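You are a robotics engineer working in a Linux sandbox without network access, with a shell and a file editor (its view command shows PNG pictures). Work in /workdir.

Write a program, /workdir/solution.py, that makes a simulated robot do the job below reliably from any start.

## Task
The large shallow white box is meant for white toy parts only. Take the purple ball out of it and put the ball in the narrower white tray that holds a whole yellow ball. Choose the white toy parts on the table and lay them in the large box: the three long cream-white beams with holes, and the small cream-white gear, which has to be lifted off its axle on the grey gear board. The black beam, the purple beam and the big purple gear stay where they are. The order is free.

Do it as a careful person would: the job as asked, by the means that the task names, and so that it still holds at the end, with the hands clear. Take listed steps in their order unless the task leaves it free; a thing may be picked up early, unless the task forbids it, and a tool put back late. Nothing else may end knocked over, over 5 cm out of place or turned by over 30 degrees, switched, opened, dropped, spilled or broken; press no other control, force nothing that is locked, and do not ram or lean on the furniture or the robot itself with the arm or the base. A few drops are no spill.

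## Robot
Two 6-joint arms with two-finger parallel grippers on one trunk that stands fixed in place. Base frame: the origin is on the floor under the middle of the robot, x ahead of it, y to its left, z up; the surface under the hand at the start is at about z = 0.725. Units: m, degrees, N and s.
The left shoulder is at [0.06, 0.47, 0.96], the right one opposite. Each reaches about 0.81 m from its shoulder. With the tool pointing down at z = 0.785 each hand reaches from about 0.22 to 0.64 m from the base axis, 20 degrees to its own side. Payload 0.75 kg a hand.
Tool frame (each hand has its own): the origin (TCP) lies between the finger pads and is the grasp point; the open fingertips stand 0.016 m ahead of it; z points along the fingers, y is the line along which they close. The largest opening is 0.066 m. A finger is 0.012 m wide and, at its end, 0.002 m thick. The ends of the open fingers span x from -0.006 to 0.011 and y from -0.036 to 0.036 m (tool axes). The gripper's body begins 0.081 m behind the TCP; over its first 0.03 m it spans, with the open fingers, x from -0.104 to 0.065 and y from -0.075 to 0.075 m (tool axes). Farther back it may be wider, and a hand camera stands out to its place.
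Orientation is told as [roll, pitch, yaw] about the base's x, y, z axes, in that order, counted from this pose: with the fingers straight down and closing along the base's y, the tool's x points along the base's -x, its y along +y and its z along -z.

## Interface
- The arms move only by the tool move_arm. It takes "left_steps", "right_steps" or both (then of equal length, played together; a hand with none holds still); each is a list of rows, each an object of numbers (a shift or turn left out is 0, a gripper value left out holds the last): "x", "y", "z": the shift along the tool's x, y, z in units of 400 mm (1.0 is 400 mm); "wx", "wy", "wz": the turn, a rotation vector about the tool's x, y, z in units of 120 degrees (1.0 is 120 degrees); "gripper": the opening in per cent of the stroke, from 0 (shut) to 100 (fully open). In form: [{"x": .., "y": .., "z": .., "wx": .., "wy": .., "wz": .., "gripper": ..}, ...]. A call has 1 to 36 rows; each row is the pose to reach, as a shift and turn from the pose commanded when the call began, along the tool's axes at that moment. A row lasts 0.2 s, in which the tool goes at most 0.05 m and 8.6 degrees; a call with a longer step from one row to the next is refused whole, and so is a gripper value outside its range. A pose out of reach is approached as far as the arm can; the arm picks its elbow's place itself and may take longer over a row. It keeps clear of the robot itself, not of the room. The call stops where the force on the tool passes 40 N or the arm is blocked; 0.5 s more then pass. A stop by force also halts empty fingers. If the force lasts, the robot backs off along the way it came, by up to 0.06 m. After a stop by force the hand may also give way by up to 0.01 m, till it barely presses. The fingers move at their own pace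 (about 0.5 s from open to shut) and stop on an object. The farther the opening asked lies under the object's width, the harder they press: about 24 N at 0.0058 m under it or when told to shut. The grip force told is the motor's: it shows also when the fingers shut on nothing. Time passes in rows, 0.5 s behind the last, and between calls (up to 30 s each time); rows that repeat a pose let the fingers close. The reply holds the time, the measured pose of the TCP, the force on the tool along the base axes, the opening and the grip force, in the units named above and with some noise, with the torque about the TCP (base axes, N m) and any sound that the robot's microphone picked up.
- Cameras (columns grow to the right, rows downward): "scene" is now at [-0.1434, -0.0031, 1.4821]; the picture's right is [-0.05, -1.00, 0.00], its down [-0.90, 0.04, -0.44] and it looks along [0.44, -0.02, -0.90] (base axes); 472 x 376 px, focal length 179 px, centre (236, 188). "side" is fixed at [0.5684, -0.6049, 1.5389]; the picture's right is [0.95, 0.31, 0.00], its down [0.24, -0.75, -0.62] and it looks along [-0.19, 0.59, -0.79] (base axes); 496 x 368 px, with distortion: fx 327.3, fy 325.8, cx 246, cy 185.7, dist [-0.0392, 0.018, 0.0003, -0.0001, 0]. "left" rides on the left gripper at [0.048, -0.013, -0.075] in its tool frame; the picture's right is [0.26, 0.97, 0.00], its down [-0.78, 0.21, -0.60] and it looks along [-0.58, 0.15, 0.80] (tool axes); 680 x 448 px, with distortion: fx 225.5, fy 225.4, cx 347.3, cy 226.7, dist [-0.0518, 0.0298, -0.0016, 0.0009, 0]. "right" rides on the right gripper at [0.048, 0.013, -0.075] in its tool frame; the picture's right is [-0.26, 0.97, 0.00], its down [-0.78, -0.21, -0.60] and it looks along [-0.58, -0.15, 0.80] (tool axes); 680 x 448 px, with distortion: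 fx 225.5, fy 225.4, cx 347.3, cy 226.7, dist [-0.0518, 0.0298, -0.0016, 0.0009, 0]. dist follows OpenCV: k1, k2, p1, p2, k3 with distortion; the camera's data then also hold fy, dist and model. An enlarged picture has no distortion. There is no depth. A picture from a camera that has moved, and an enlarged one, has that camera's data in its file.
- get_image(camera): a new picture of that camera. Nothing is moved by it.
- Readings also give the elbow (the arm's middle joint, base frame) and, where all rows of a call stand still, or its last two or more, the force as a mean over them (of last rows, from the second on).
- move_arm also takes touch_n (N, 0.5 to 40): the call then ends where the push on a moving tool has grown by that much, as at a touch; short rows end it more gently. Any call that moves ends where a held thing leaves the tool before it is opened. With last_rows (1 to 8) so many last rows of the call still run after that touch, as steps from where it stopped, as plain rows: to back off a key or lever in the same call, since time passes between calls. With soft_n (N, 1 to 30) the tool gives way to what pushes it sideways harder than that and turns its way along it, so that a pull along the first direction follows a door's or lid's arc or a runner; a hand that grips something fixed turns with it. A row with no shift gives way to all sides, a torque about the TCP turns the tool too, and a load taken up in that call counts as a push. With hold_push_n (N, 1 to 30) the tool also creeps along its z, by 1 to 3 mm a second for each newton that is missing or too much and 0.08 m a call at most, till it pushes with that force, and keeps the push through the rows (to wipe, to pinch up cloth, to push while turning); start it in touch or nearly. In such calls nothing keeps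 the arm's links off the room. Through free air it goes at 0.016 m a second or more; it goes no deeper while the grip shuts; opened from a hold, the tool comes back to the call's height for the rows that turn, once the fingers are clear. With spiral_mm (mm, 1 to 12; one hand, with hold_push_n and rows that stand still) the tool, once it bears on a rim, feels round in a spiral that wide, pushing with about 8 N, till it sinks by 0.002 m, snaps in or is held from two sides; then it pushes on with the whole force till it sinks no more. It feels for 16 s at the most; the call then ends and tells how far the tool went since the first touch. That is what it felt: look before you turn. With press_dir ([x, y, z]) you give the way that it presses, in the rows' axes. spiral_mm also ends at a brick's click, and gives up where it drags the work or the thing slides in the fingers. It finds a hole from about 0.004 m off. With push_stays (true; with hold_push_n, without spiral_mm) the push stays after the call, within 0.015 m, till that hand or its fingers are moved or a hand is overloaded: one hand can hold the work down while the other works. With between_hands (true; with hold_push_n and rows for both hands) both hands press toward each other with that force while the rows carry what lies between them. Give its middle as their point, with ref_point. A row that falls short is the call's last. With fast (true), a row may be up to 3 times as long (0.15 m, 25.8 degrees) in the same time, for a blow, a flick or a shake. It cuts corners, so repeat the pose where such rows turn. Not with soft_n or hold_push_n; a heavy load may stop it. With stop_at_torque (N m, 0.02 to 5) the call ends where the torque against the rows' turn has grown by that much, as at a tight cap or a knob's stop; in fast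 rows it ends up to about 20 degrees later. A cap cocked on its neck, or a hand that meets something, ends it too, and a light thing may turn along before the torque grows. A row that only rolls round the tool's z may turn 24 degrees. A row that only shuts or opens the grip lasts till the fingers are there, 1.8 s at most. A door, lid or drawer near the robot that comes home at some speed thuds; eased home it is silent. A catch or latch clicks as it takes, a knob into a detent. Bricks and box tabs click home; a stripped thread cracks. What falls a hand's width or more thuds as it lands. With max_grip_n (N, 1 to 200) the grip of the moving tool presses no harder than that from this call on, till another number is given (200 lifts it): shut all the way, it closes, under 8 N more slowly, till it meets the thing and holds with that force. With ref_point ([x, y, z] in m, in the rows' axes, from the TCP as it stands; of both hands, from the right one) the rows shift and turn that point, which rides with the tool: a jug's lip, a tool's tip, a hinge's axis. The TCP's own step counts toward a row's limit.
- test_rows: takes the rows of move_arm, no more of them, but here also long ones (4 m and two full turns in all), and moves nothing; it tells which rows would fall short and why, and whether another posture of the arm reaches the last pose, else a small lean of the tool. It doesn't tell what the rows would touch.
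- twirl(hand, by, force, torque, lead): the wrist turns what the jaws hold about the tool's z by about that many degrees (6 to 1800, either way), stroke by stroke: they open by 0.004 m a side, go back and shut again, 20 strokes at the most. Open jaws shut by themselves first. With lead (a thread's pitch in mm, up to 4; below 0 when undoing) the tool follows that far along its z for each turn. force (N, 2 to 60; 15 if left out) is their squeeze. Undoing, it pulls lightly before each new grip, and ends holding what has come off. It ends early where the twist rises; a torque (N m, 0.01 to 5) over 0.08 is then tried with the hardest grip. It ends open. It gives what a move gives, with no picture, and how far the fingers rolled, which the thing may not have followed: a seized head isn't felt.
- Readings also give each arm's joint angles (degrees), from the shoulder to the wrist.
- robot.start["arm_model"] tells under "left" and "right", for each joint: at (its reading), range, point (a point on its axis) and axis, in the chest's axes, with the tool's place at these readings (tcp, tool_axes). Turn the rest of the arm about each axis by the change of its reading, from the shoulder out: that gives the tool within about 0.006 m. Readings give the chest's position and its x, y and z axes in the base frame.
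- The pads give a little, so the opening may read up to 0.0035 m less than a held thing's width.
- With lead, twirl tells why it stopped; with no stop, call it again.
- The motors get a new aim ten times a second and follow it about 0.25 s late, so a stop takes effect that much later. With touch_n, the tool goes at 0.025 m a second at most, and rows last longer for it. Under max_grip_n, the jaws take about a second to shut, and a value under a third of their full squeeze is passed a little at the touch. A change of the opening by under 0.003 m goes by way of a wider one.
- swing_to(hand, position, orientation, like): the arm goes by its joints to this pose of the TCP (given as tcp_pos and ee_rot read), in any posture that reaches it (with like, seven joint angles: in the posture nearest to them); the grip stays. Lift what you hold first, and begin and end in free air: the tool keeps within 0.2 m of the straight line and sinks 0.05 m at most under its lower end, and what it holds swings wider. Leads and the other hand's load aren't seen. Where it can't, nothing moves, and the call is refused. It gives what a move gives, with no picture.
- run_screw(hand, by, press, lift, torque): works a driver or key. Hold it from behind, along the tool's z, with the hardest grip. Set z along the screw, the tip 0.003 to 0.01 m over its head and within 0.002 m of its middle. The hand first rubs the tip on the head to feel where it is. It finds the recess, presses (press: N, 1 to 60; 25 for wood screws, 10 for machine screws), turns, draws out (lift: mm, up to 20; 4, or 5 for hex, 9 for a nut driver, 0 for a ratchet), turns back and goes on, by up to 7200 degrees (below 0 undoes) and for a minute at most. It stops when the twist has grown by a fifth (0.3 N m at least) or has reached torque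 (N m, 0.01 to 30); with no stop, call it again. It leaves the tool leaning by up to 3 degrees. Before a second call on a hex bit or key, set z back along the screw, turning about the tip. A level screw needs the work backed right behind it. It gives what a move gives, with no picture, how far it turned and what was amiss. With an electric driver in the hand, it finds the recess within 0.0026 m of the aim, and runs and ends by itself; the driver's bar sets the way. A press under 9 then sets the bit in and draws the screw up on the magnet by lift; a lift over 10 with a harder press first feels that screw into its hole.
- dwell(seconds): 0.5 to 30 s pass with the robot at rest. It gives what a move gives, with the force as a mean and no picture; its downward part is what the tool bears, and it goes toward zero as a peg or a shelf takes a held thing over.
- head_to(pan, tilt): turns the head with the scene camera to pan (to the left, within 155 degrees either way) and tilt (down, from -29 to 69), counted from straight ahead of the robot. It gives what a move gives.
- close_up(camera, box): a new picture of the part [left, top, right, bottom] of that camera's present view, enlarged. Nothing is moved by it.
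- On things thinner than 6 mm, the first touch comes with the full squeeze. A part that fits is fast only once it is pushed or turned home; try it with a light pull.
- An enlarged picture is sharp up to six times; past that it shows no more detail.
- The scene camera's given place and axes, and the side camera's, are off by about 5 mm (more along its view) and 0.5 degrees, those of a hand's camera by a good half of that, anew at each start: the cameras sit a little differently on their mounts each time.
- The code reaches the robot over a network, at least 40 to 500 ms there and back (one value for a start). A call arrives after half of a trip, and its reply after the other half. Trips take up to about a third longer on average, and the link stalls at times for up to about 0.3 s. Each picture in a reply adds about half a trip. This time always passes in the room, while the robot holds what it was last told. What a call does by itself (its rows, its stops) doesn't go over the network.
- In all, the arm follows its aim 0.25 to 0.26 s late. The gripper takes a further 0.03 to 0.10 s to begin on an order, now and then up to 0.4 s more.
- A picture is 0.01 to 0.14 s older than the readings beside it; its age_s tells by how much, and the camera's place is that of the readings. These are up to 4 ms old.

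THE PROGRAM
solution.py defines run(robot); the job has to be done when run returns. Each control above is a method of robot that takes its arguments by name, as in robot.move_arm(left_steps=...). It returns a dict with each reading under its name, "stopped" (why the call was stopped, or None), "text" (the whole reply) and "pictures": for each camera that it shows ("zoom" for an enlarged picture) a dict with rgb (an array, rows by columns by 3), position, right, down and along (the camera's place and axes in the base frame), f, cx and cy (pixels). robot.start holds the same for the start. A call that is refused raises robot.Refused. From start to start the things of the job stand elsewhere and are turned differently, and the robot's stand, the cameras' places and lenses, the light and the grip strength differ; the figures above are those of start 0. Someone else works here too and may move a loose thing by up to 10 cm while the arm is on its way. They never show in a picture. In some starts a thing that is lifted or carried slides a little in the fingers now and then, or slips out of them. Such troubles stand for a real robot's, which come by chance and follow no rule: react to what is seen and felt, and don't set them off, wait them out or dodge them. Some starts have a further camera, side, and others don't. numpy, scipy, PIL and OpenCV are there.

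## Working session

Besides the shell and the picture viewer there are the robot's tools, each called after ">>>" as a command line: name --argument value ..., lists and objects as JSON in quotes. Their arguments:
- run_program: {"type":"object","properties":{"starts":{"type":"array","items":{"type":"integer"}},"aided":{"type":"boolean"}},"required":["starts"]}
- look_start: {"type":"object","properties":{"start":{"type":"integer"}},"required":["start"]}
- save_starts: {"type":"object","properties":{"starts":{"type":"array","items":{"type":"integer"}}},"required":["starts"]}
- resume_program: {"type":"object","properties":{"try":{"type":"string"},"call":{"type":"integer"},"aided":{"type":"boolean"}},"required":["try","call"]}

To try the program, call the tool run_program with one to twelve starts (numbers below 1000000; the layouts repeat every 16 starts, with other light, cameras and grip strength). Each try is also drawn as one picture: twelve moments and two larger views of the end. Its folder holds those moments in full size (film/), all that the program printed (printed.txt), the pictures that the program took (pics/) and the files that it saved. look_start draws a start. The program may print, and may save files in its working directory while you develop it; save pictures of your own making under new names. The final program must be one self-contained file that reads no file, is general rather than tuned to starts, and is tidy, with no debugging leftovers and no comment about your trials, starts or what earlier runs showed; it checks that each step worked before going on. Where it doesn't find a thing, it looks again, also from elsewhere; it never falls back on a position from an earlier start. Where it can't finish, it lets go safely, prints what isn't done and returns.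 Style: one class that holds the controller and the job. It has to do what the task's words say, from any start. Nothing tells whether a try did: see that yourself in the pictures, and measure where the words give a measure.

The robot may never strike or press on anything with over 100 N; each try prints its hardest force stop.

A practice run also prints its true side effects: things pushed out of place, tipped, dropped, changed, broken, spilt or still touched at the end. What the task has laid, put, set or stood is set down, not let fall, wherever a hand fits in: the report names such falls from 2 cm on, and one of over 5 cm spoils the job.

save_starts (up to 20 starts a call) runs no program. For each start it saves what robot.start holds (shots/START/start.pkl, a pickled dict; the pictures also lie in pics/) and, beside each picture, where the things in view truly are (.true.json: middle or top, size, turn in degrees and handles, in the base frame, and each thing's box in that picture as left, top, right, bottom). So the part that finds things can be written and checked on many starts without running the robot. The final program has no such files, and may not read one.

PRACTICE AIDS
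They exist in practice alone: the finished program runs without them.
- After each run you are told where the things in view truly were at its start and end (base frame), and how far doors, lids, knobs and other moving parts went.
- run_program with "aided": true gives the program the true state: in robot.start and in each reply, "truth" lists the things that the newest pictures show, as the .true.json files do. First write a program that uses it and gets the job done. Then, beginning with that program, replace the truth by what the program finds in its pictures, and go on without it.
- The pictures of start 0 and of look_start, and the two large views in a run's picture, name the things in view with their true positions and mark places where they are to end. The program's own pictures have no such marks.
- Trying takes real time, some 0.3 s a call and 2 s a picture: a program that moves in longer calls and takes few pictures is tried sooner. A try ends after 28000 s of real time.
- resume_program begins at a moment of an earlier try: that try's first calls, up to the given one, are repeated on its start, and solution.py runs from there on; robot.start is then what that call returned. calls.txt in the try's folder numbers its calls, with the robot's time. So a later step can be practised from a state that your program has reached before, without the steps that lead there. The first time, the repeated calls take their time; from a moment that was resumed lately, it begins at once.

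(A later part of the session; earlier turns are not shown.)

View /workdir/v/a.png

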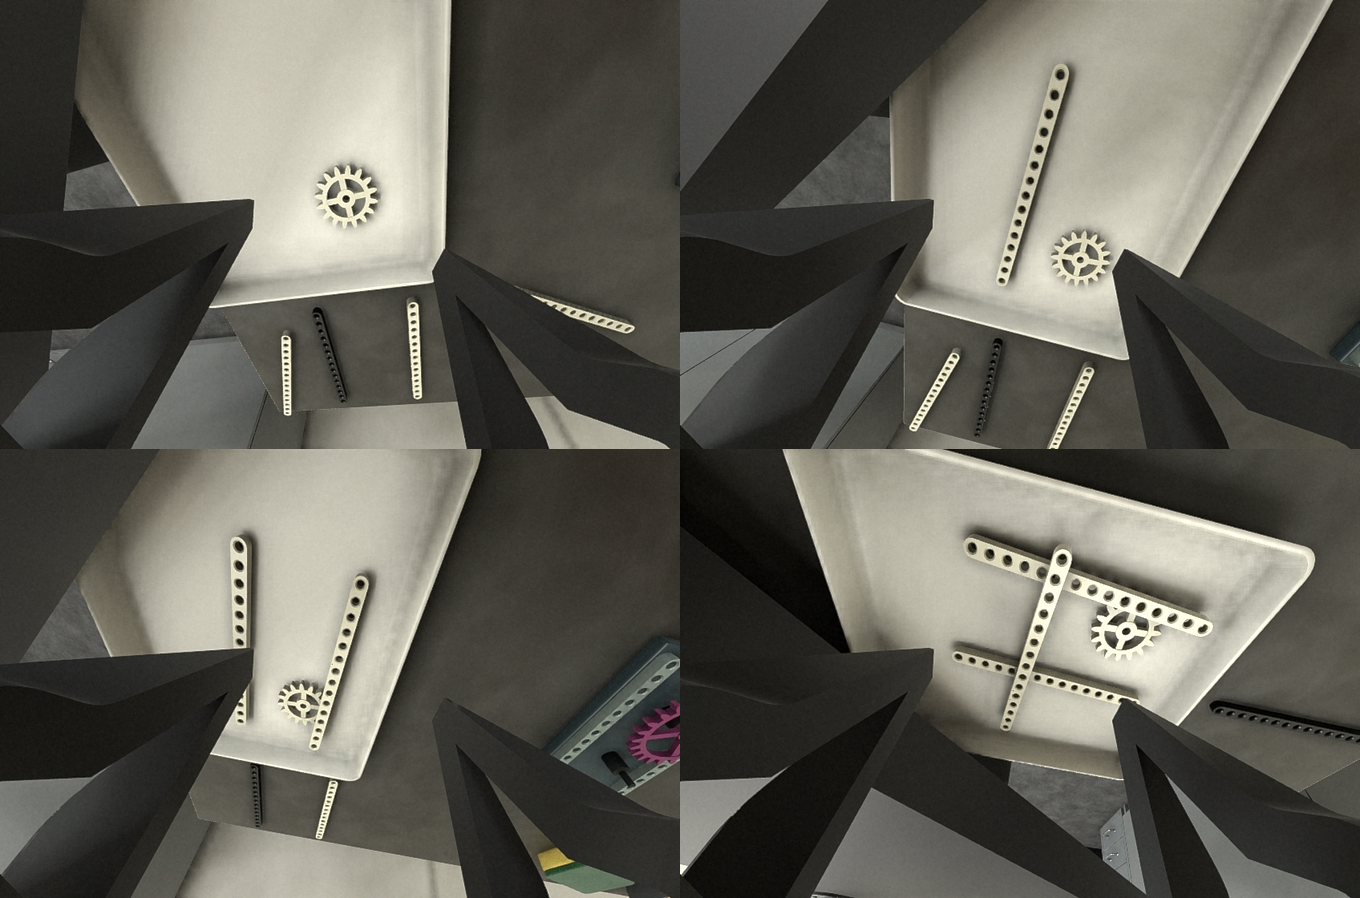

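```bash
cd /workdir && ls && cat build.sh && wc -l src/* && cat src/head.py src/motion.py
```

```text
ana.py
ana2.py
ana3.py
ana4.py
build.sh
dev.py
exp_motion.py
mont.py
pics
runs
shots
solution.py
src
src_011
start0
t1.py
t10.py
t11.py
t12.py
t13.py
t14.py
t15.py
t16.py
t2.py
t3.py
t4.py
t5.py
t6.py
t7.py
t8.py
t9.py
tool_truth.py
tr.sh
v
#!/bin/sh
cd /workdir/src && cat head.py motion.py vision.py calib.py survey.py plan.py job.py tail_${1:-dev}.py > ../solution.py && cd .. && python3 -c "import solution" && wc -l solution.py
   56 src/calib.py
   50 src/exp_collect.py
  150 src/head.py
  216 src/job.py
  151 src/motion.py
  184 src/plan.py
  157 src/survey.py
   77 src/tail_dev.py
   18 src/tail_exp.py
  264 src/vision.py
 1323 total
"""Sort the toy kit: the purple ball into the ball tray, the white beams and the white gear into the large box.

The head camera maps the table; each grasp is aimed with the hand's own camera; every step is checked by the grip
or by a new picture, and the map is made anew before each part.
"""

import collections
import itertools

import cv2
import numpy as np
from scipy.optimize import least_squares
from scipy.spatial.transform import Rotation

TABLE = 0.725
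PLATFORM_FRONT, PLATFORM_TOP, PLATFORM_BOTTOM = 0.182, 0.833, 0.773
UP = np.array([0.0, 0.0, 1.0])
POINT_DOWN = np.diag([-1.0, 1.0, -1.0])
SIDE = {"left": 1.0, "right": -1.0}
OPENING = 0.066
CELL = 0.002
AREA = (0.08, 0.90, -0.62, 0.72)

# Length, width, corner radius and height of each kind of thing.
SHAPES = {
    "box": (0.240, 0.200, 0.014, 0.030),
    "tray": (0.200, 0.130, 0.014, 0.035),
    "beam": (0.148, 0.009, 0.0045, 0.008),
    "gear": (0.044, 0.044, 0.022, 0.006),
    "big gear": (0.064, 0.064, 0.032, 0.006),
    "board": (0.140, 0.090, 0.003, 0.020),
    "axle": (0.010, 0.010, 0.005, 0.044),
    "ball": (0.052, 0.052, 0.026, 0.052),
    "yellow ball": (0.052, 0.052, 0.026, 0.052),
}
# How far inside and outside an outline the search compares, its blur, and the cells from one trial place to the next.
PROBES = {
    "box": (0.009, 0.013, 0.004, 3),
    "tray": (0.009, 0.013, 0.004, 3),
    "beam": (0.0045, 0.0065, 0.0022, 1),
    "gear": (0.0065, 0.005, 0.002, 1),
    "big gear": (0.0065, 0.005, 0.002, 1),
    "ball": (0.007, 0.008, 0.003, 1),
    "yellow ball": (0.007, 0.008, 0.003, 1),
}
FLOOR = 0.003
WALL_SLOPE = 0.007
GEAR_SEAT, GEAR_SPACING, RAIL = TABLE + 0.030, 0.050, TABLE + 0.020

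# Cross-sections of a finger: place along the tool's z, half width, thickness.
FINGER = ((0.016, 0.0052, 0.001), (-0.030, 0.014, 0.020), (-0.050, 0.017, 0.036), (-0.081, 0.018, 0.040))
CAMERA = np.array([0.048, 0.0, -0.075])
# Points on the side of the hand that faces the table, in tool axes: camera, body, drive and wrist.
BODY = np.array([(x, y, z) for xs, ys, z in (((0.060,), (-0.025, 0.0, 0.025), -0.068),
                                             ((0.065,), (-0.030, 0.0, 0.030), -0.085),
                                             ((0.072,), (-0.030, 0.030), -0.115),
                                             ((-0.025, 0.025), (-0.075, -0.04, 0.0, 0.04, 0.075), -0.081),
                                             ((-0.025, 0.025), (-0.075, 0.075), -0.120),
                                             ((-0.108, -0.065), (-0.028, 0.028), -0.085),
                                             ((-0.045, 0.045), (-0.045, 0.045), -0.180)) for x in xs for y in ys])
SCOUTING = {"right": ((0.24, -0.33), (0.24, -0.08), (0.52, -0.25)), "left": ((0.24, 0.20), (0.24, 0.45), (0.45, 0.10))}
AWKWARD, HOPELESS = 5.0, 30.0

# Parts of a camera's view, as slopes against its axis: left, top, right, bottom.
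WIDE = (-1.23, -1.0, 1.17, 0.58)
NEAR = (-0.87, -1.0, 0.86, 0.14)
HEAD_TILES = [(middle - 0.44, -0.37, middle + 0.44, 0.33) for middle in (0.0, -0.52, 0.52)]

# For each part: the opening to approach with, how far ahead of the TCP its middle is held, and the height to aim from.
GRIPS = {"ball": (0.066, 0.002, 0.040), "beam": (0.026, 0.012, 0.020), "gear": (0.057, 0.003, 0.026)}


def turn(axis, angle):
    """Rotation matrices about the base axis 0, 1 or 2, for one angle or an array of angles (radians)."""
    angle = np.asarray(angle, float)
    i, j = (axis + 1) % 3, (axis + 2) % 3
    m = np.zeros(angle.shape + (3, 3))
    m[..., axis, axis] = 1.0
    m[..., i, i] = m[..., j, j] = np.cos(angle)
    m[..., j, i] = np.sin(angle)
    m[..., i, j] = -np.sin(angle)
    return m


def wrap(angle, period=2 * np.pi):
    return (angle + period / 2) % period - period / 2


def outline(kind, grow=0.0, count=48):
    """Evenly spaced points on a thing's outline seen from above, and the outward directions there."""
    length, width, radius, _ = SHAPES[kind]
    angles = np.radians(np.arange(0.05, 360, 0.1))
    normals = np.c_[np.cos(angles), np.sin(angles)]
    points = np.sign(normals) * [length / 2 - radius, width / 2 - radius] + radius * normals
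    points, normals = np.vstack([points, points[:1]]), np.vstack([normals, normals[:1]])
    run = np.r_[0, np.cumsum(np.linalg.norm(np.diff(points, axis=0), axis=1))]
    at = (np.arange(count) + 0.5) * run[-1] / count
    points, normals = (np.c_[np.interp(at, run, a[:, 0]), np.interp(at, run, a[:, 1])] for a in (points, normals))
    return points + grow * normals, normals


def outline_height(kind):
    """How far above its underside a thing shows its outline."""
    return SHAPES[kind][3] * (1.0 if kind in ("box", "tray") else 0.5)


def make_thing(kind, x, y, z, yaw=0.0):
    """A thing of the map; its place is the middle of its underside."""
    return {"kind": kind, "place": np.array([x, y, z], float), "yaw": float(yaw)}


def to_local(thing, points):
    return (np.asarray(points)[..., :2] - thing["place"][:2]) @ turn(2, thing["yaw"])[:2, :2]


def to_map(thing, points):
    size = np.shape(points)[-1]
    return points @ turn(2, thing["yaw"])[:size, :size].T + thing["place"][:size]


def outside(thing, points):
    """Distance of points from a thing's outline seen from above; negative inside."""
    length, width, radius, _ = SHAPES[thing["kind"]]
    d = np.abs(to_local(thing, points)) - [length / 2 - radius, width / 2 - radius]
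    return np.linalg.norm(np.maximum(d, 0), axis=-1) + np.minimum(d.max(axis=-1), 0) - radius


class Sorter:
    """The controller of both arms, the perception and the job."""

    def __init__(self, robot):
        self.robot = robot
        self.state = robot.start
        self.shoulder, self.links, self.command = {}, {}, {}
        self.twist = {hand: np.eye(3) for hand in SIDE}
        self.shift = {hand: np.zeros(3) for hand in SIDE}
        self.mount = {hand: np.zeros(3) for hand in SIDE}
        self.head_shift, self.levelled = np.zeros(3), False
        self.calibrated = set()
        self.relays = self.fruitless_searches = 0
        self.failed = []
        self.box = self.tray = self.ball = self.yellow = self.gear = None
        self.beams, self.board, self.laid, self.clutter = [], [], [], []
        for hand in SIDE:
            model = robot.start["arm_model"][hand]
            chain = np.array([model["point"][1], model["point"][3], model["point"][5], model["tcp"]])
            self.shoulder[hand] = chain[0] + robot.start["chest position"]
            self.links[hand] = np.linalg.norm(np.diff(chain, axis=0), axis=1)
            self.command[hand] = self.joints(hand)

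    # ---------------------------------------------------------------- kinematics

    def inverse(self, hand, place, axes):
        """Joint angles (azimuth, shoulder, elbow, three of the wrist) for tool poses; the elbow is 0 out of reach."""
        upper, fore, tool = self.links[hand]
        d = place - tool * axes[..., 2] - self.shoulder[hand]
        span = np.linalg.norm(d, axis=-1)
        azimuth = np.arctan2(d[..., 1], d[..., 0])
        slope = np.arccos(d[..., 2] / span)
        lift = slope - np.arccos(np.clip((upper**2 + span**2 - fore**2) / (2 * upper * span), -1, 1))
        drop = slope + np.arccos(np.clip((fore**2 + span**2 - upper**2) / (2 * fore * span), -1, 1))
        w = np.swapaxes(turn(2, azimuth) @ turn(1, drop), -1, -2) @ axes
        wrist = [np.arctan2(w[..., 1, 2], w[..., 0, 2]), np.arccos(np.clip(w[..., 2, 2], -1, 1)),
                 np.arctan2(w[..., 2, 1], -w[..., 2, 0])]
        return np.stack([azimuth, lift, drop - lift] + wrist, axis=-1)

    def forward(self, hand, q):
        """Tool place and axes, and the elbow's place, for joint angles."""
        upper, fore, tool = self.links[hand]
        first = turn(2, q[..., 0]) @ turn(1, q[..., 1])
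        second = first @ turn(1, q[..., 2])
        axes = second @ turn(2, q[..., 3]) @ turn(1, q[..., 4]) @ turn(2, q[..., 5])
        elbow = self.shoulder[hand] + upper * first[..., 2]
        return elbow + fore * second[..., 2] + tool * axes[..., 2], axes, elbow

    @staticmethod
    def sag_and_play(q):
        """How far each soft joint hangs beyond its command, and the half width of its friction band."""
        load = np.sin(q[1])
        return (np.radians([0, 0.6 + 1.2 * load, 0.35, 0, 0, 0]),
                np.radians([0.17, 0.8 + 0.62 * abs(load), 0.42, 0.15, 0.18, 0.12]))

    def read_pose(self, hand, state=None):
        state = state or self.state
        axes = Rotation.from_euler("xyz", state[hand + "_ee_rot"], degrees=True).as_matrix() @ POINT_DOWN
        return np.array(state[hand + "_tcp_pos"], float), axes

    def joints(self, hand):
        return self.inverse(hand, *self.read_pose(hand))

    def twist_at(self, hand, place, axes):
        """The turn from the tool's read axes to its true ones; it goes round with the arm's azimuth."""
        wrist = place - self.links[hand][2] * axes[..., 2] - self.shoulder[hand]
        swing = turn(2, np.arctan2(wrist[..., 1], wrist[..., 0]))
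        return swing @ self.twist[hand] @ np.swapaxes(swing, -1, -2)

    def corrected(self, hand, place, axes):
        """Tool poses as the joints tell them, brought into the frame of the head camera's map."""
        return place + self.shift[hand], self.twist_at(hand, place, axes) @ axes

    def pose(self, hand, state=None):
        return self.corrected(hand, *self.read_pose(hand, state))

    def solve(self, hand, place, axes):
        """Joint angles for tool poses in the map."""
        place, read = place - self.shift[hand], axes
        for _ in range(2):
            read = np.swapaxes(self.twist_at(hand, place, read), -1, -2) @ axes
        return self.inverse(hand, place, read)

    # ---------------------------------------------------------------- motion

    def send(self, hand, commands, opening=None):
        """Play joint commands as rows of move_arm; returns why the call was stopped, or None."""
        origin, frame, _ = self.forward(hand, self.command[hand])
        places, axes, _ = self.forward(hand, np.array(commands))
        shifts = (places - origin) @ frame / 0.4
        turns = Rotation.from_matrix(frame.T @ axes).as_rotvec(degrees=True) / 120
        rows = [dict(zip(("x", "y", "z", "wx", "wy", "wz"), row)) for row in np.hstack([shifts, turns]).tolist()]
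        if opening is not None:
            rows[0]["gripper"] = float(np.clip(100 * opening / OPENING, 0, 100))
        self.state = self.robot.move_arm(**{hand + "_steps": rows})
        self.command[hand] = self.joints(hand) if self.state["stopped"] else np.array(commands[-1])
        return self.state["stopped"]

    def follow(self, hand, path):
        """Lead the joints through these angles, commanding ahead by their sag and friction."""
        q = self.joints(hand)
        sag, play = self.sag_and_play(q)
        lead = np.clip((self.command[hand] - q + sag) / play, -1, 1)
        commands = []
        for goal in path:
            step = goal - q
            lead = np.where(np.abs(step) > np.radians(0.03), np.sign(step), lead)
            if not commands:
                commands.append(q - sag + 0.9 * play * lead)
            sag, play = self.sag_and_play(goal)
            commands.append(goal - sag + play * lead)
            q = np.where(np.abs(step) > np.radians(0.03), goal, q)
        commands = self.thin_steps(hand, commands)
        before = self.joints(hand)
        for first in range(0, len(commands), 36):
            if stopped := self.send(hand, commands[first:first + 36]):
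                return stopped
        q = self.joints(hand)
        sag, play = self.sag_and_play(q)
        dragged = np.abs(q - before) > np.radians(0.25)
        self.command[hand] = q - sag + np.where(dragged, play * lead, np.clip(self.command[hand] - q + sag, -play, play))
        return None

    def thin_steps(self, hand, commands):
        """Split steps that are longer than a row may be."""
        rows, last = [], self.command[hand]
        for goal in commands:
            places, axes, _ = self.forward(hand, np.array([last, goal]))
            angle = Rotation.from_matrix(axes[0].T @ axes[1]).magnitude()
            parts = int(max(np.linalg.norm(places[1] - places[0]) / 0.042, angle / np.radians(7.5))) + 1
            rows += [last + (goal - last) * (k + 1) / parts for k in range(parts)]
            last = goal
        return rows

    def line(self, hand, start, end, speed):
        """Joint angles, one set a row, along the straight line between two poses; the wrist turns joint by joint."""
        first, last = self.solve(hand, *start), self.solve(hand, *end)
        way = end[0] - start[0]
        count = int(max(np.linalg.norm(way) / (0.2 * speed), np.abs(last - first).max() / np.radians(5))) + 2
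        t = np.arange(1, count + 1) / count
        t = (0.5 * t + 0.25 * (1 - np.cos(np.pi * t)))[:, None]
        _, between, _ = self.forward(hand, first + t * (last - first))
        return self.inverse(hand, start[0] - self.shift[hand] + t * way, between)

    def go(self, hand, place, axes, speed=0.15, within=0.006):
        """Move in a straight line, then correct until the readings are within so many metres of the goal."""
        for _ in range(4):
            stopped = self.follow(hand, self.line(hand, self.pose(hand), (place, axes), speed))
            if stopped or np.linalg.norm(self.pose(hand)[0] - place) < within:
                break
        return stopped

    def grip(self, hand, opening):
        """Open or shut the fingers; a stop halts them, so the order is then given again."""
        for _ in range(3):
            if not self.send(hand, [self.command[hand]] * 3, opening):
                break

    def touch_down(self, hand, place, axes, depth=0.015):
        """Lower the tool in short steps until it bears on something near this pose, then take the pressure off."""
        if self.go(hand, place + 0.006 * UP, axes, speed=0.04, within=1.0):
            return
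        limit = max(self.state[hand + "_wrist_force"][2], 5.0) + 9.0
        for _ in range(2 + round(depth / 0.003)):
            now, now_axes = self.pose(hand)
            step = self.solve(hand, now - 0.003 * UP, now_axes) - self.solve(hand, now, now_axes)
            if self.send(hand, [self.command[hand] + step] * 2):
                return
            push = self.state[hand + "_wrist_force"][2]
            if push > limit or (push > 4.0 and now[2] - self.pose(hand)[0][2] < 0.001):
                break
        q = self.joints(hand)
        sag, play = self.sag_and_play(q)
        self.send(hand, self.thin_steps(hand, [q - sag - 0.7 * play * np.sign(step)] * 2))
```

```bash
cd /workdir && cat src/survey.py src/plan.py
```

```text
    # ---------------------------------------------------------------- the map

    @staticmethod
    def sure(things, score=0.68, matched=0.75):
        return [thing for thing in things if thing["score"] > score and thing["matched"] > matched]

    def head_views(self):
        return [self.shoot("scene", tile) for tile in HEAD_TILES]

    def things(self):
        known = [self.box, self.tray, self.ball, self.yellow, self.gear] + self.beams + self.board + self.laid
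        return [thing for thing in known if thing is not None]

    def level_head(self):
        """Turn the head to the table, and correct its camera's place along its view by the apparent size of the box."""
        for hand in SIDE:
            self.park(hand)
        self.state = self.robot.head_to(pan=0, tilt=55)
        views = self.head_views()
        for box in self.sure(self.find(views, "box", TABLE, most=2, height_doubt=0.012))[:1]:
            along = views[0]["axes"][:, 2]
            self.head_shift += along * (TABLE - self.fit(views, box, 0.005, 0.012)["place"][2]) / along[2]
        self.levelled = True

    def survey(self):
        """Make the map anew from the head camera's views; a ball last seen in its tray stays if it is hidden now."""
        views = self.head_views()
        delivered = (self.tray, self.yellow, self.ball) if self.ball_is_home() else None
        self.box = self.tray = self.yellow = self.ball = self.gear = None
        self.beams = []
        self.add_to_map(views)
        if delivered and not self.ball:
            self.tray, self.yellow, self.ball = delivered
        self.map_clutter(self.without(views, self.things()))

    def ball_is_home(self):
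        return bool(self.ball and self.tray and outside(self.tray, self.ball["place"]) < -0.015)

    def add_to_map(self, views):
        """Look in these views for whatever the map lacks."""
        def first(things):
            return next(iter(things), None)

        self.box = self.box or first(self.sure(self.find(views, "box", TABLE, most=2)))
        beside = self.without(views, [self.box])
        if not self.yellow:
            for tray in ([self.tray] if self.tray else self.sure(self.find(beside, "tray", TABLE, most=2))):
                balls = self.sure(self.find(views, "yellow ball", TABLE + FLOOR, tray, 0.1, most=2), 0.6, 0.6)
                self.yellow = first(ball for ball in balls if outside(tray, ball["place"]) < -0.015)
                self.tray = tray if self.yellow else self.tray or tray
                if self.yellow:
                    break
        self.ball = self.ball or first(self.sure(self.find(views, "ball", TABLE + FLOOR, most=2), 0.62, 0.6))
        beside = self.without(beside, [self.tray, self.ball, self.yellow])
        if not self.gear:
            self.find_gears(beside)
        beside = self.without(beside, self.board + [self.gear])
        self.beams += [beam for beam in self.sure(self.find(beside, "beam", TABLE, most=5), 0.68, 0.85)
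                       if all(outside(known, beam["place"]) > 0.012 for known in self.beams)]
        found = self.find_laid(views) if self.box else []
        for kind in ("beam", "gear"):
            now, before = ([thing for thing in things if thing["kind"] == kind] for things in (found, self.laid))
            if len(now) >= len(before) + (len(views) == 1):
                self.laid = [thing for thing in self.laid if thing["kind"] != kind] + now

    def find_gears(self, views):
        """Find the white gear, on its axle or off it, and lay out the board round the big gear."""
        big = self.sure(self.find(views, "big gear", GEAR_SEAT, most=1), 0.7, 0.6)
        small = self.sure(self.find(views, "gear", GEAR_SEAT, most=2), 0.8, 0.6)
        yaw = self.board[0]["yaw"] if self.board else None
        if small and big:
            apart = small[0]["place"] - big[0]["place"]
            if abs(np.linalg.norm(apart) - GEAR_SPACING) < 0.006:
                self.gear, yaw = dict(small[0], seated=True), np.arctan2(apart[1], apart[0])
        if big and yaw is not None:
            x, y = big[0]["place"][:2]
            step = GEAR_SPACING * np.array([np.cos(yaw), np.sin(yaw)])
            self.board = [make_thing("board", *([x, y] + step / 2), TABLE, yaw), big[0]]
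            if not self.gear:
                self.board.append(make_thing("axle", *([x, y] + step), TABLE))
        for level in (RAIL, TABLE) if small and not self.gear else ():
            for gear in self.sure(self.find(views, "gear", level, small[0], 0.05, 1), 0.8, 0.6):
                on_board = self.board and outside(self.board[0], gear["place"]) < 0.004
                self.gear = self.gear or (gear if on_board or level == TABLE else None)

    def find_laid(self, views):
        """White parts in the white box, told from its smooth floor by their dark holes and gaps."""
        middle, cell = self.box["place"][:2], 0.0015
        plan = self.plan_view(views, TABLE + FLOOR + 0.006, (middle[:, None] + [-0.16, 0.16]).ravel(), cell)
        seen = plan["seen"] & (outside(self.box, plan["grid"]) < -0.007)
        disc = cv2.getStructuringElement(cv2.MORPH_ELLIPSE, (7, 7))
        holes = cv2.morphologyEx(np.where(seen, np.log(plan["rgb"].mean(axis=2) + 12), 0), cv2.MORPH_BLACKHAT, disc)
        rough = cv2.morphologyEx((seen & (holes > 0.13)).astype(np.uint8), cv2.MORPH_CLOSE, disc)
        yaws, found = np.radians(np.arange(180)), []
        for _ in range(3):
            points = plan["grid"][rough > 0]
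            lanes = ((points - middle) @ [-np.sin(yaws), np.cos(yaws)] / 0.002 + 100).astype(int)
            votes = np.array([np.convolve(np.bincount(lane, minlength=200), [1, 2, 2, 2, 1], "same") for lane in lanes.T])
            k, lane = np.unravel_index(votes.argmax(), votes.shape)
            if votes.max() * cell**2 / 0.016 > 0.07:
                found.append(make_thing("beam", *points[np.abs(lanes[:, k] - lane) < 4].mean(axis=0), TABLE + FLOOR, yaws[k]))
                rough[outside(found[-1], plan["grid"]) < 0.004] = 0
        depth = cell * cv2.distanceTransform(rough, cv2.DIST_L2, 5)
        if depth.max() > 0.013:
            found.append(make_thing("gear", *plan["grid"].reshape(-1, 2)[depth.argmax()], TABLE + FLOOR))
        return found

    def map_clutter(self, views):
        """Distance maps of whatever else differs from the table: low things, bulky things and the tall printer."""
        def opened(mask, size):
            return cv2.morphologyEx(mask.astype(np.uint8), cv2.MORPH_OPEN, np.ones((size, size), np.uint8))

        def large(mask):
            _, labels, stats, _ = cv2.connectedComponentsWithStats(mask)
            return (stats[labels, cv2.CC_STAT_AREA] * CELL**2 > 0.025) & (mask > 0)

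        plan = self.plan_view(views, TABLE + 0.004)
        seen = plan["seen"]
        colour = np.log(plan["rgb"] + 12)
        change = colour - np.median(colour[seen & (np.linalg.norm(plan["grid"] - [0.45, 0.1], axis=-1) < 0.3)], axis=0)
        lighter = seen & (cv2.blur(change.mean(axis=2), (3, 3)) > 0.22)
        walls = large(opened(lighter, 6))
        printer = np.argwhere(walls & (plan["grid"][..., 1] > 0.3) & (plan["grid"][..., 0] < 0.8))
        tall = np.zeros(seen.shape, np.uint8)
        if len(printer):
            cv2.fillConvexPoly(tall, cv2.convexHull(printer[:, ::-1].astype(np.int32)), 1)
        table = seen & ~walls & (np.abs(change.mean(axis=2)) < 0.35) & (np.ptp(change, axis=2) < 0.15)
        layers = cv2.blur(np.dstack([change * table[..., None], table]), (61, 61))
        change -= layers[..., :3] / (layers[..., 3:] + 0.01)
        vivid = seen & ~walls & ((change.mean(axis=2) > 0.3) | (np.ptp(change, axis=2) > 0.25))
        dark = seen & (change.mean(axis=2) < -0.35)
        masks = (opened(vivid | dark, 2), opened(vivid, 12), tall)
        self.clutter = [CELL * cv2.distanceTransform((mask == 0).astype(np.uint8), cv2.DIST_L2, 3) for mask in masks]

    def refresh(self, container):
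        """See whether the box or the tray has been moved, and carry what lies in it along in the map."""
        views = self.head_views()
        kind = container["kind"]
        now = self.fit(views, container, 0.005)
        if now["matched"] < 0.7 and now["visible"] > 0.15:
            found = self.sure(self.find(views, kind, TABLE, container, 0.14, most=2), 0.6)
            self.require(found, f"the {kind} is no longer to be seen")
            now = dict(found[0], yaw=container["yaw"] + wrap(found[0]["yaw"] - container["yaw"], np.pi))
        elif np.linalg.norm(now["place"] - container["place"]) < 0.004 or now["visible"] < 0.3:
            return container

        def along(thing):
            place = np.r_[to_map(now, to_local(container, thing["place"])), thing["place"][2]]
            return dict(thing, place=place, yaw=thing["yaw"] + now["yaw"] - container["yaw"])

        if kind == "box":
            self.box, self.laid = now, [along(thing) for thing in self.laid]
        else:
            found = self.sure(self.find(views, "yellow ball", TABLE + FLOOR, now, 0.1, most=1), 0.6)
            self.tray, self.yellow = now, found[0] if found else self.yellow and along(self.yellow)
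        return now

    # ---------------------------------------------------------------- planning

    def attitudes(self, hand, target, headings, pitches, rolls=(0,)):
        """Tool axes for headings counted from the arm's direction to a target, pitches outward and rolls (degrees)."""
        heading, pitch, roll = np.radians(list(itertools.product(headings, pitches, rolls))).T
        return turn(2, self.bearing(hand, target) + heading) @ turn(1, -pitch) @ turn(0, roll) @ POINT_DOWN

    def bearing(self, hand, target):
        way = target - self.shoulder[hand]
        return np.arctan2(way[1], way[0])

    def lean(self, hand, target, axes):
        """A small cost for leaning the tool and for turning it out of the arm's plane."""
        heading = wrap(np.arctan2(-axes[..., 1, 0], -axes[..., 0, 0]) - self.bearing(hand, target))
        return 1.5 * axes[..., 2, 0] ** 2 + 25 * axes[..., 2, 1] ** 2 + 0.1 * heading**2

    def strain(self, hand, place, axes):
        """A cost for postures near full stretch, near the wrist's singularity or near a joint's limit."""
        _, lift, elbow, swing, bend, roll = np.moveaxis(np.degrees(self.solve(hand, place, axes)), -1, 0)
        excess = [(50 - elbow) / 13, (30 - elbow) / 3, (elbow - 145) / 8, (lift - 68) / 5, (30 - bend) / 12,
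                  (bend - 115) / 6, (np.abs(swing) - 80) / 20, (np.abs(roll) - 100) / 25]
        return (np.maximum(excess, 0) ** 2).sum(axis=0)

    def clearance(self, hand, points, skip=None):
        """How far points lie beside or above everything that stands on the table, and the robot's platform."""
        z = points[..., 2]
        read = points - self.shift[hand]
        gap = np.maximum(np.maximum(read[..., 0] - PLATFORM_FRONT, read[..., 2] - PLATFORM_TOP), PLATFORM_BOTTOM - z)
        for thing in self.things():
            if thing is skip or (thing["kind"] == "board" and skip and skip["place"][2] > RAIL - 0.01):
                continue
            height = SHAPES[thing["kind"]][3]
            above, beside = z - thing["place"][2] - height, outside(thing, points)
            if thing["kind"] in ("box", "tray"):
                beside = np.maximum(beside, -beside - 0.002 - WALL_SLOPE * np.clip(-above / height, 0, 1))
            gap = np.minimum(gap, np.maximum(beside, above))
        for distance, height in zip(self.clutter, (0.010, 0.045)):
            gap = np.minimum(gap, np.maximum(self.look_up(distance, points), z - TABLE - height))
        return gap

    @staticmethod
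    def look_up(layer, points):
        cells = np.clip(((points[..., :2] - [AREA[0], AREA[2]]) / CELL).round().astype(int), 0, np.array(layer.shape) - 1)
        return layer[cells[..., 0], cells[..., 1]]

    def cost(self, hand, place, axes, opening, skip=None, load=None):
        """A cost for tool poses, by the arm's strain and the room left round the fingers, the hand and its load."""
        def placed(points):
            return place[:, None] + points @ np.swapaxes(axes, 1, 2)

        def lack(gap, wanted):
            gap = gap.min(axis=1)
            return 6 * np.maximum(1 - gap / wanted, 0) ** 2 + 6 * (gap < 0.001)

        depths, halves, thicks = np.array(FINGER[::-1]).T
        fingers = [(x * np.interp(z, depths, halves), side * (opening / 2 + np.interp(z, depths, thicks)), z)
                   for z in (0.016, 0.006, -0.004, -0.015, -0.030, -0.050) for x in (-1, 1) for side in (-1, 1)]
        body = placed(BODY)
        total = self.strain(hand, place, axes) + lack(self.clearance(hand, placed(np.array(fingers)), skip), 0.012)
        total += lack(np.minimum(self.clearance(hand, body, skip), body[..., 2] - TABLE), 0.028)
        if load is not None:
            total += lack(self.clearance(hand, placed(load), skip), 0.018)
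        if self.clutter:
            wrist = place - self.links[hand][2] * axes[..., 2]
            forearm = wrist[:, None] + np.linspace(0, 0.5, 6)[:, None] * (self.shoulder[hand] - wrist)[:, None]
            gap = np.hstack([self.look_up(self.clutter[2], body), self.look_up(self.clutter[2], forearm) - 0.04])
            total += lack(gap, 0.07)
        return total

    @staticmethod
    def fingertip_depth(axes, opening):
        """How far below the TCP the fingers reach."""
        return -0.016 * axes[..., 2, 2] + 0.005 * np.abs(axes[..., 2, 0]) + (opening / 2 + 0.001) * np.abs(axes[..., 2, 1])

    def grasps(self, hand, thing):
        """Tool poses that hold a thing, with their costs."""
        kind = thing["kind"]
        opening, ahead, _ = GRIPS[kind]
        middle = thing["place"] + SHAPES[kind][3] / 2 * UP
        if kind == "beam":
            heading = np.degrees(thing["yaw"] - self.bearing(hand, middle))
            axes = self.attitudes(hand, middle, (heading, heading + 180), np.arange(-25, 41, 5), (-14, -7, 0, 7, 14))
            offsets = np.tile([-0.03, -0.015, 0.0, 0.015, 0.03], len(axes))
            axes = np.repeat(axes, 5, axis=0)
            place = middle - ahead * axes[..., 2] + offsets[:, None] * turn(2, thing["yaw"])[:, 0]
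            place[:, 2] = thing["place"][2] + self.fingertip_depth(axes, SHAPES[kind][1])
        else:
            rolls = (-12, -6, 0, 6, 12) if thing.get("seated") else (0,)
            axes = self.attitudes(hand, middle, np.arange(-100, 101, 5), np.arange(-20, 49, 4), rolls)
            place, offsets = middle - ahead * axes[..., 2], 0.0
            if kind == "gear" and not thing.get("seated"):
                place = middle - 0.012 * axes[..., 2]
                place[:, 2] = thing["place"][2] + self.fingertip_depth(axes, opening)
        cost = self.cost(hand, place, axes, opening, thing)
        if thing.get("seated"):
            tips = np.array(list(itertools.product((-0.006, 0.006), (-0.022, 0.022), (0.004, 0.016))))
            gap = outside(self.board[1], place[:, None] + tips @ np.swapaxes(axes, 1, 2)).min(axis=1)
            cost += 14 * np.maximum(1 - gap / 0.015, 0) ** 2
        for tried in self.setbacks(thing):
            cost += 2 * ((axes * tried["axes"]).sum(axis=(1, 2)) > 2.85)
        return place, axes, cost + self.lean(hand, middle, axes) + 600 * offsets**2

    @staticmethod
    def load_points(thing, place, axes):
        """The lower outline of a thing, in the axes of the tool that holds it."""
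        rim = outline(thing["kind"], count=20)[0]
        return (to_map(thing, np.c_[rim, np.zeros(len(rim))]) - place) @ axes

    def best_spot(self, hand, thing, place, axes, container, toward=None):
        """Where in a container to set down a thing held by this tool pose: cost, tool place, tool axes and the thing."""
        kind = thing["kind"]
        middle = thing["place"] + SHAPES[kind][3] / 2 * UP
        floor = np.array(SHAPES[container["kind"]][:2]) / 2 - WALL_SLOPE - 0.002
        if kind == "beam":
            sets = [(container["yaw"] + quarter * np.pi / 2, (0.086, 0.018)[::(-1) ** quarter]) for quarter in range(4)]
            sets = [(turn(2, yaw - thing["yaw"]), yaw, room) for yaw, room in sets]
        elif kind == "gear":
            sets = [(change, 0.0, (0.036, 0.036)) for change in turn(2, np.radians(np.arange(-120, 121, 24)))]
        else:
            sets = [(goal @ axes.T, 0.0, (0.036, 0.036))
                    for goal in self.attitudes(hand, container["place"], np.arange(-75, 76, 25), np.arange(-10, 46, 9))]
        spots, turns, yaws = [], [], []
        for change, yaw, room in sets:
            ranges = [np.linspace(-free, free, 1 + 2 * int(free / (0.007 if kind == "beam" else 0.016)))
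                      if free > 0.016 else [0.0] for free in floor - room]
            for spot in itertools.product(*ranges):
                spots.append(spot), turns.append(change), yaws.append(yaw)
        spots, turns = np.array(spots), np.array(turns)
        rests = to_map(container, np.c_[spots, np.full(len(spots), FLOOR)])
        goals, goal_axes = rests + SHAPES[kind][3] / 2 * UP + turns @ (place - middle), turns @ axes
        opening = min(OPENING, SHAPES[kind][1] + 0.012)
        goals[:, 2] = np.maximum(goals[:, 2], TABLE + FLOOR + self.fingertip_depth(goal_axes, SHAPES[kind][1]))
        cost = self.cost(hand, goals, goal_axes, opening, thing) + self.lean(hand, container["place"], goal_axes)
        rims = rests[:, None] + np.c_[outline(kind, count=24)[0], np.zeros(24)] @ np.swapaxes(turn(2, yaws), 1, 2)
        gap = self.clearance(hand, rims, thing).min(axis=1)
        gap = np.minimum(gap, rims[..., 0].min(axis=1) - self.shift[hand][0] - PLATFORM_FRONT - 0.005)
        cost += 6 * np.maximum(1 - gap / 0.025, 0) ** 2 + 6 * (gap < 0.001)
        if toward is not None:
            cost += 40 * np.linalg.norm(rests - toward, axis=1) - 40 * np.linalg.norm(rests - toward, axis=1).min()
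        elif kind == "beam":
            cost += 5 * (0.12 - np.abs((rests - container["place"])[:, None] @ turn(2, yaws)[..., 1:2]).ravel())
        elif kind == "gear":
            cost += 10 * (0.14 - np.abs(spots).sum(axis=1))
        k = cost.argmin()
        return cost[k], goals[k], goal_axes[k], make_thing(kind, *rests[k], yaws[k])

    def best_grasp(self, thing, container, hands=tuple(SIDE), toward=None):
        """The cheapest way to bring a thing into a container: cost, hand, tool place and tool axes."""
        best = (np.inf, None, None, None)
        for hand in hands:
            place, axes, cost = self.grasps(hand, thing)
            leans = [tuple(lean) for lean in np.round(axes[:, 2, :2] * (thing["kind"] != "ball"), 2)]
            tried = collections.Counter()
            for k in np.argsort(cost):
                if cost[k] >= min(best[0], HOPELESS) or sum(tried.values()) > 40:
                    break
                if tried[leans[k]] < (4 if thing["kind"] == "beam" else 1):
                    tried[leans[k]] += 1
                    total = cost[k] + self.best_spot(hand, thing, place[k], axes[k], container, toward)[0]
                    best = min(best, (total, hand, place[k], axes[k]), key=lambda plan: plan[0])
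        return best

    def route(self, hand, place, axes, thing=None, load=None):
        """Poses that lead to a goal: up, across at the lowest height that leaves room, and down."""
        start = self.pose(hand)
        opening = self.state[hand + "_width"]
        best = (np.inf, None)
        bulges = np.array([(0, 0, 0), (0.06, 0, 0), (-0.08, 0, 0), (0.12, 0, 0), (-0.07, -0.09, 0), (0, -0.11, 0)])
        for level, bulge in itertools.product(np.r_[0.76:0.85:0.01, 0.88, 0.95], bulges * [1, SIDE[hand], 1]):
            ends = [(np.r_[p[:2], max(p[2], level)], a) for p, a in (start, (place, axes))]
            if bulge.any():
                halfway = self.line(hand, *ends, 1.0)
                _, middle_axes = self.corrected(hand, *self.forward(hand, halfway[(len(halfway) - 1) // 2])[:2])
                ends.insert(1, ((ends[0][0] + ends[1][0]) / 2 + bulge, middle_axes))
            price = 12 * (level - 0.76) + 6 * np.linalg.norm(bulge)
            if price < best[0]:
                rows = np.vstack([self.solve(hand, *ends[0])] + [self.line(hand, a, b, 0.05) for a, b in zip(ends, ends[1:])])
                places, turned = self.corrected(hand, *self.forward(hand, rows)[:2])
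                price += self.cost(hand, places, turned, opening, thing, load).max()
                if load is not None:
                    price += 200 * max(0.0, TABLE + 0.02 - (places[:, None, 2] + turned[:, 2] @ load.T).min())
                best = min(best, (price, ends), key=lambda way: way[0])
        return best[1]
```

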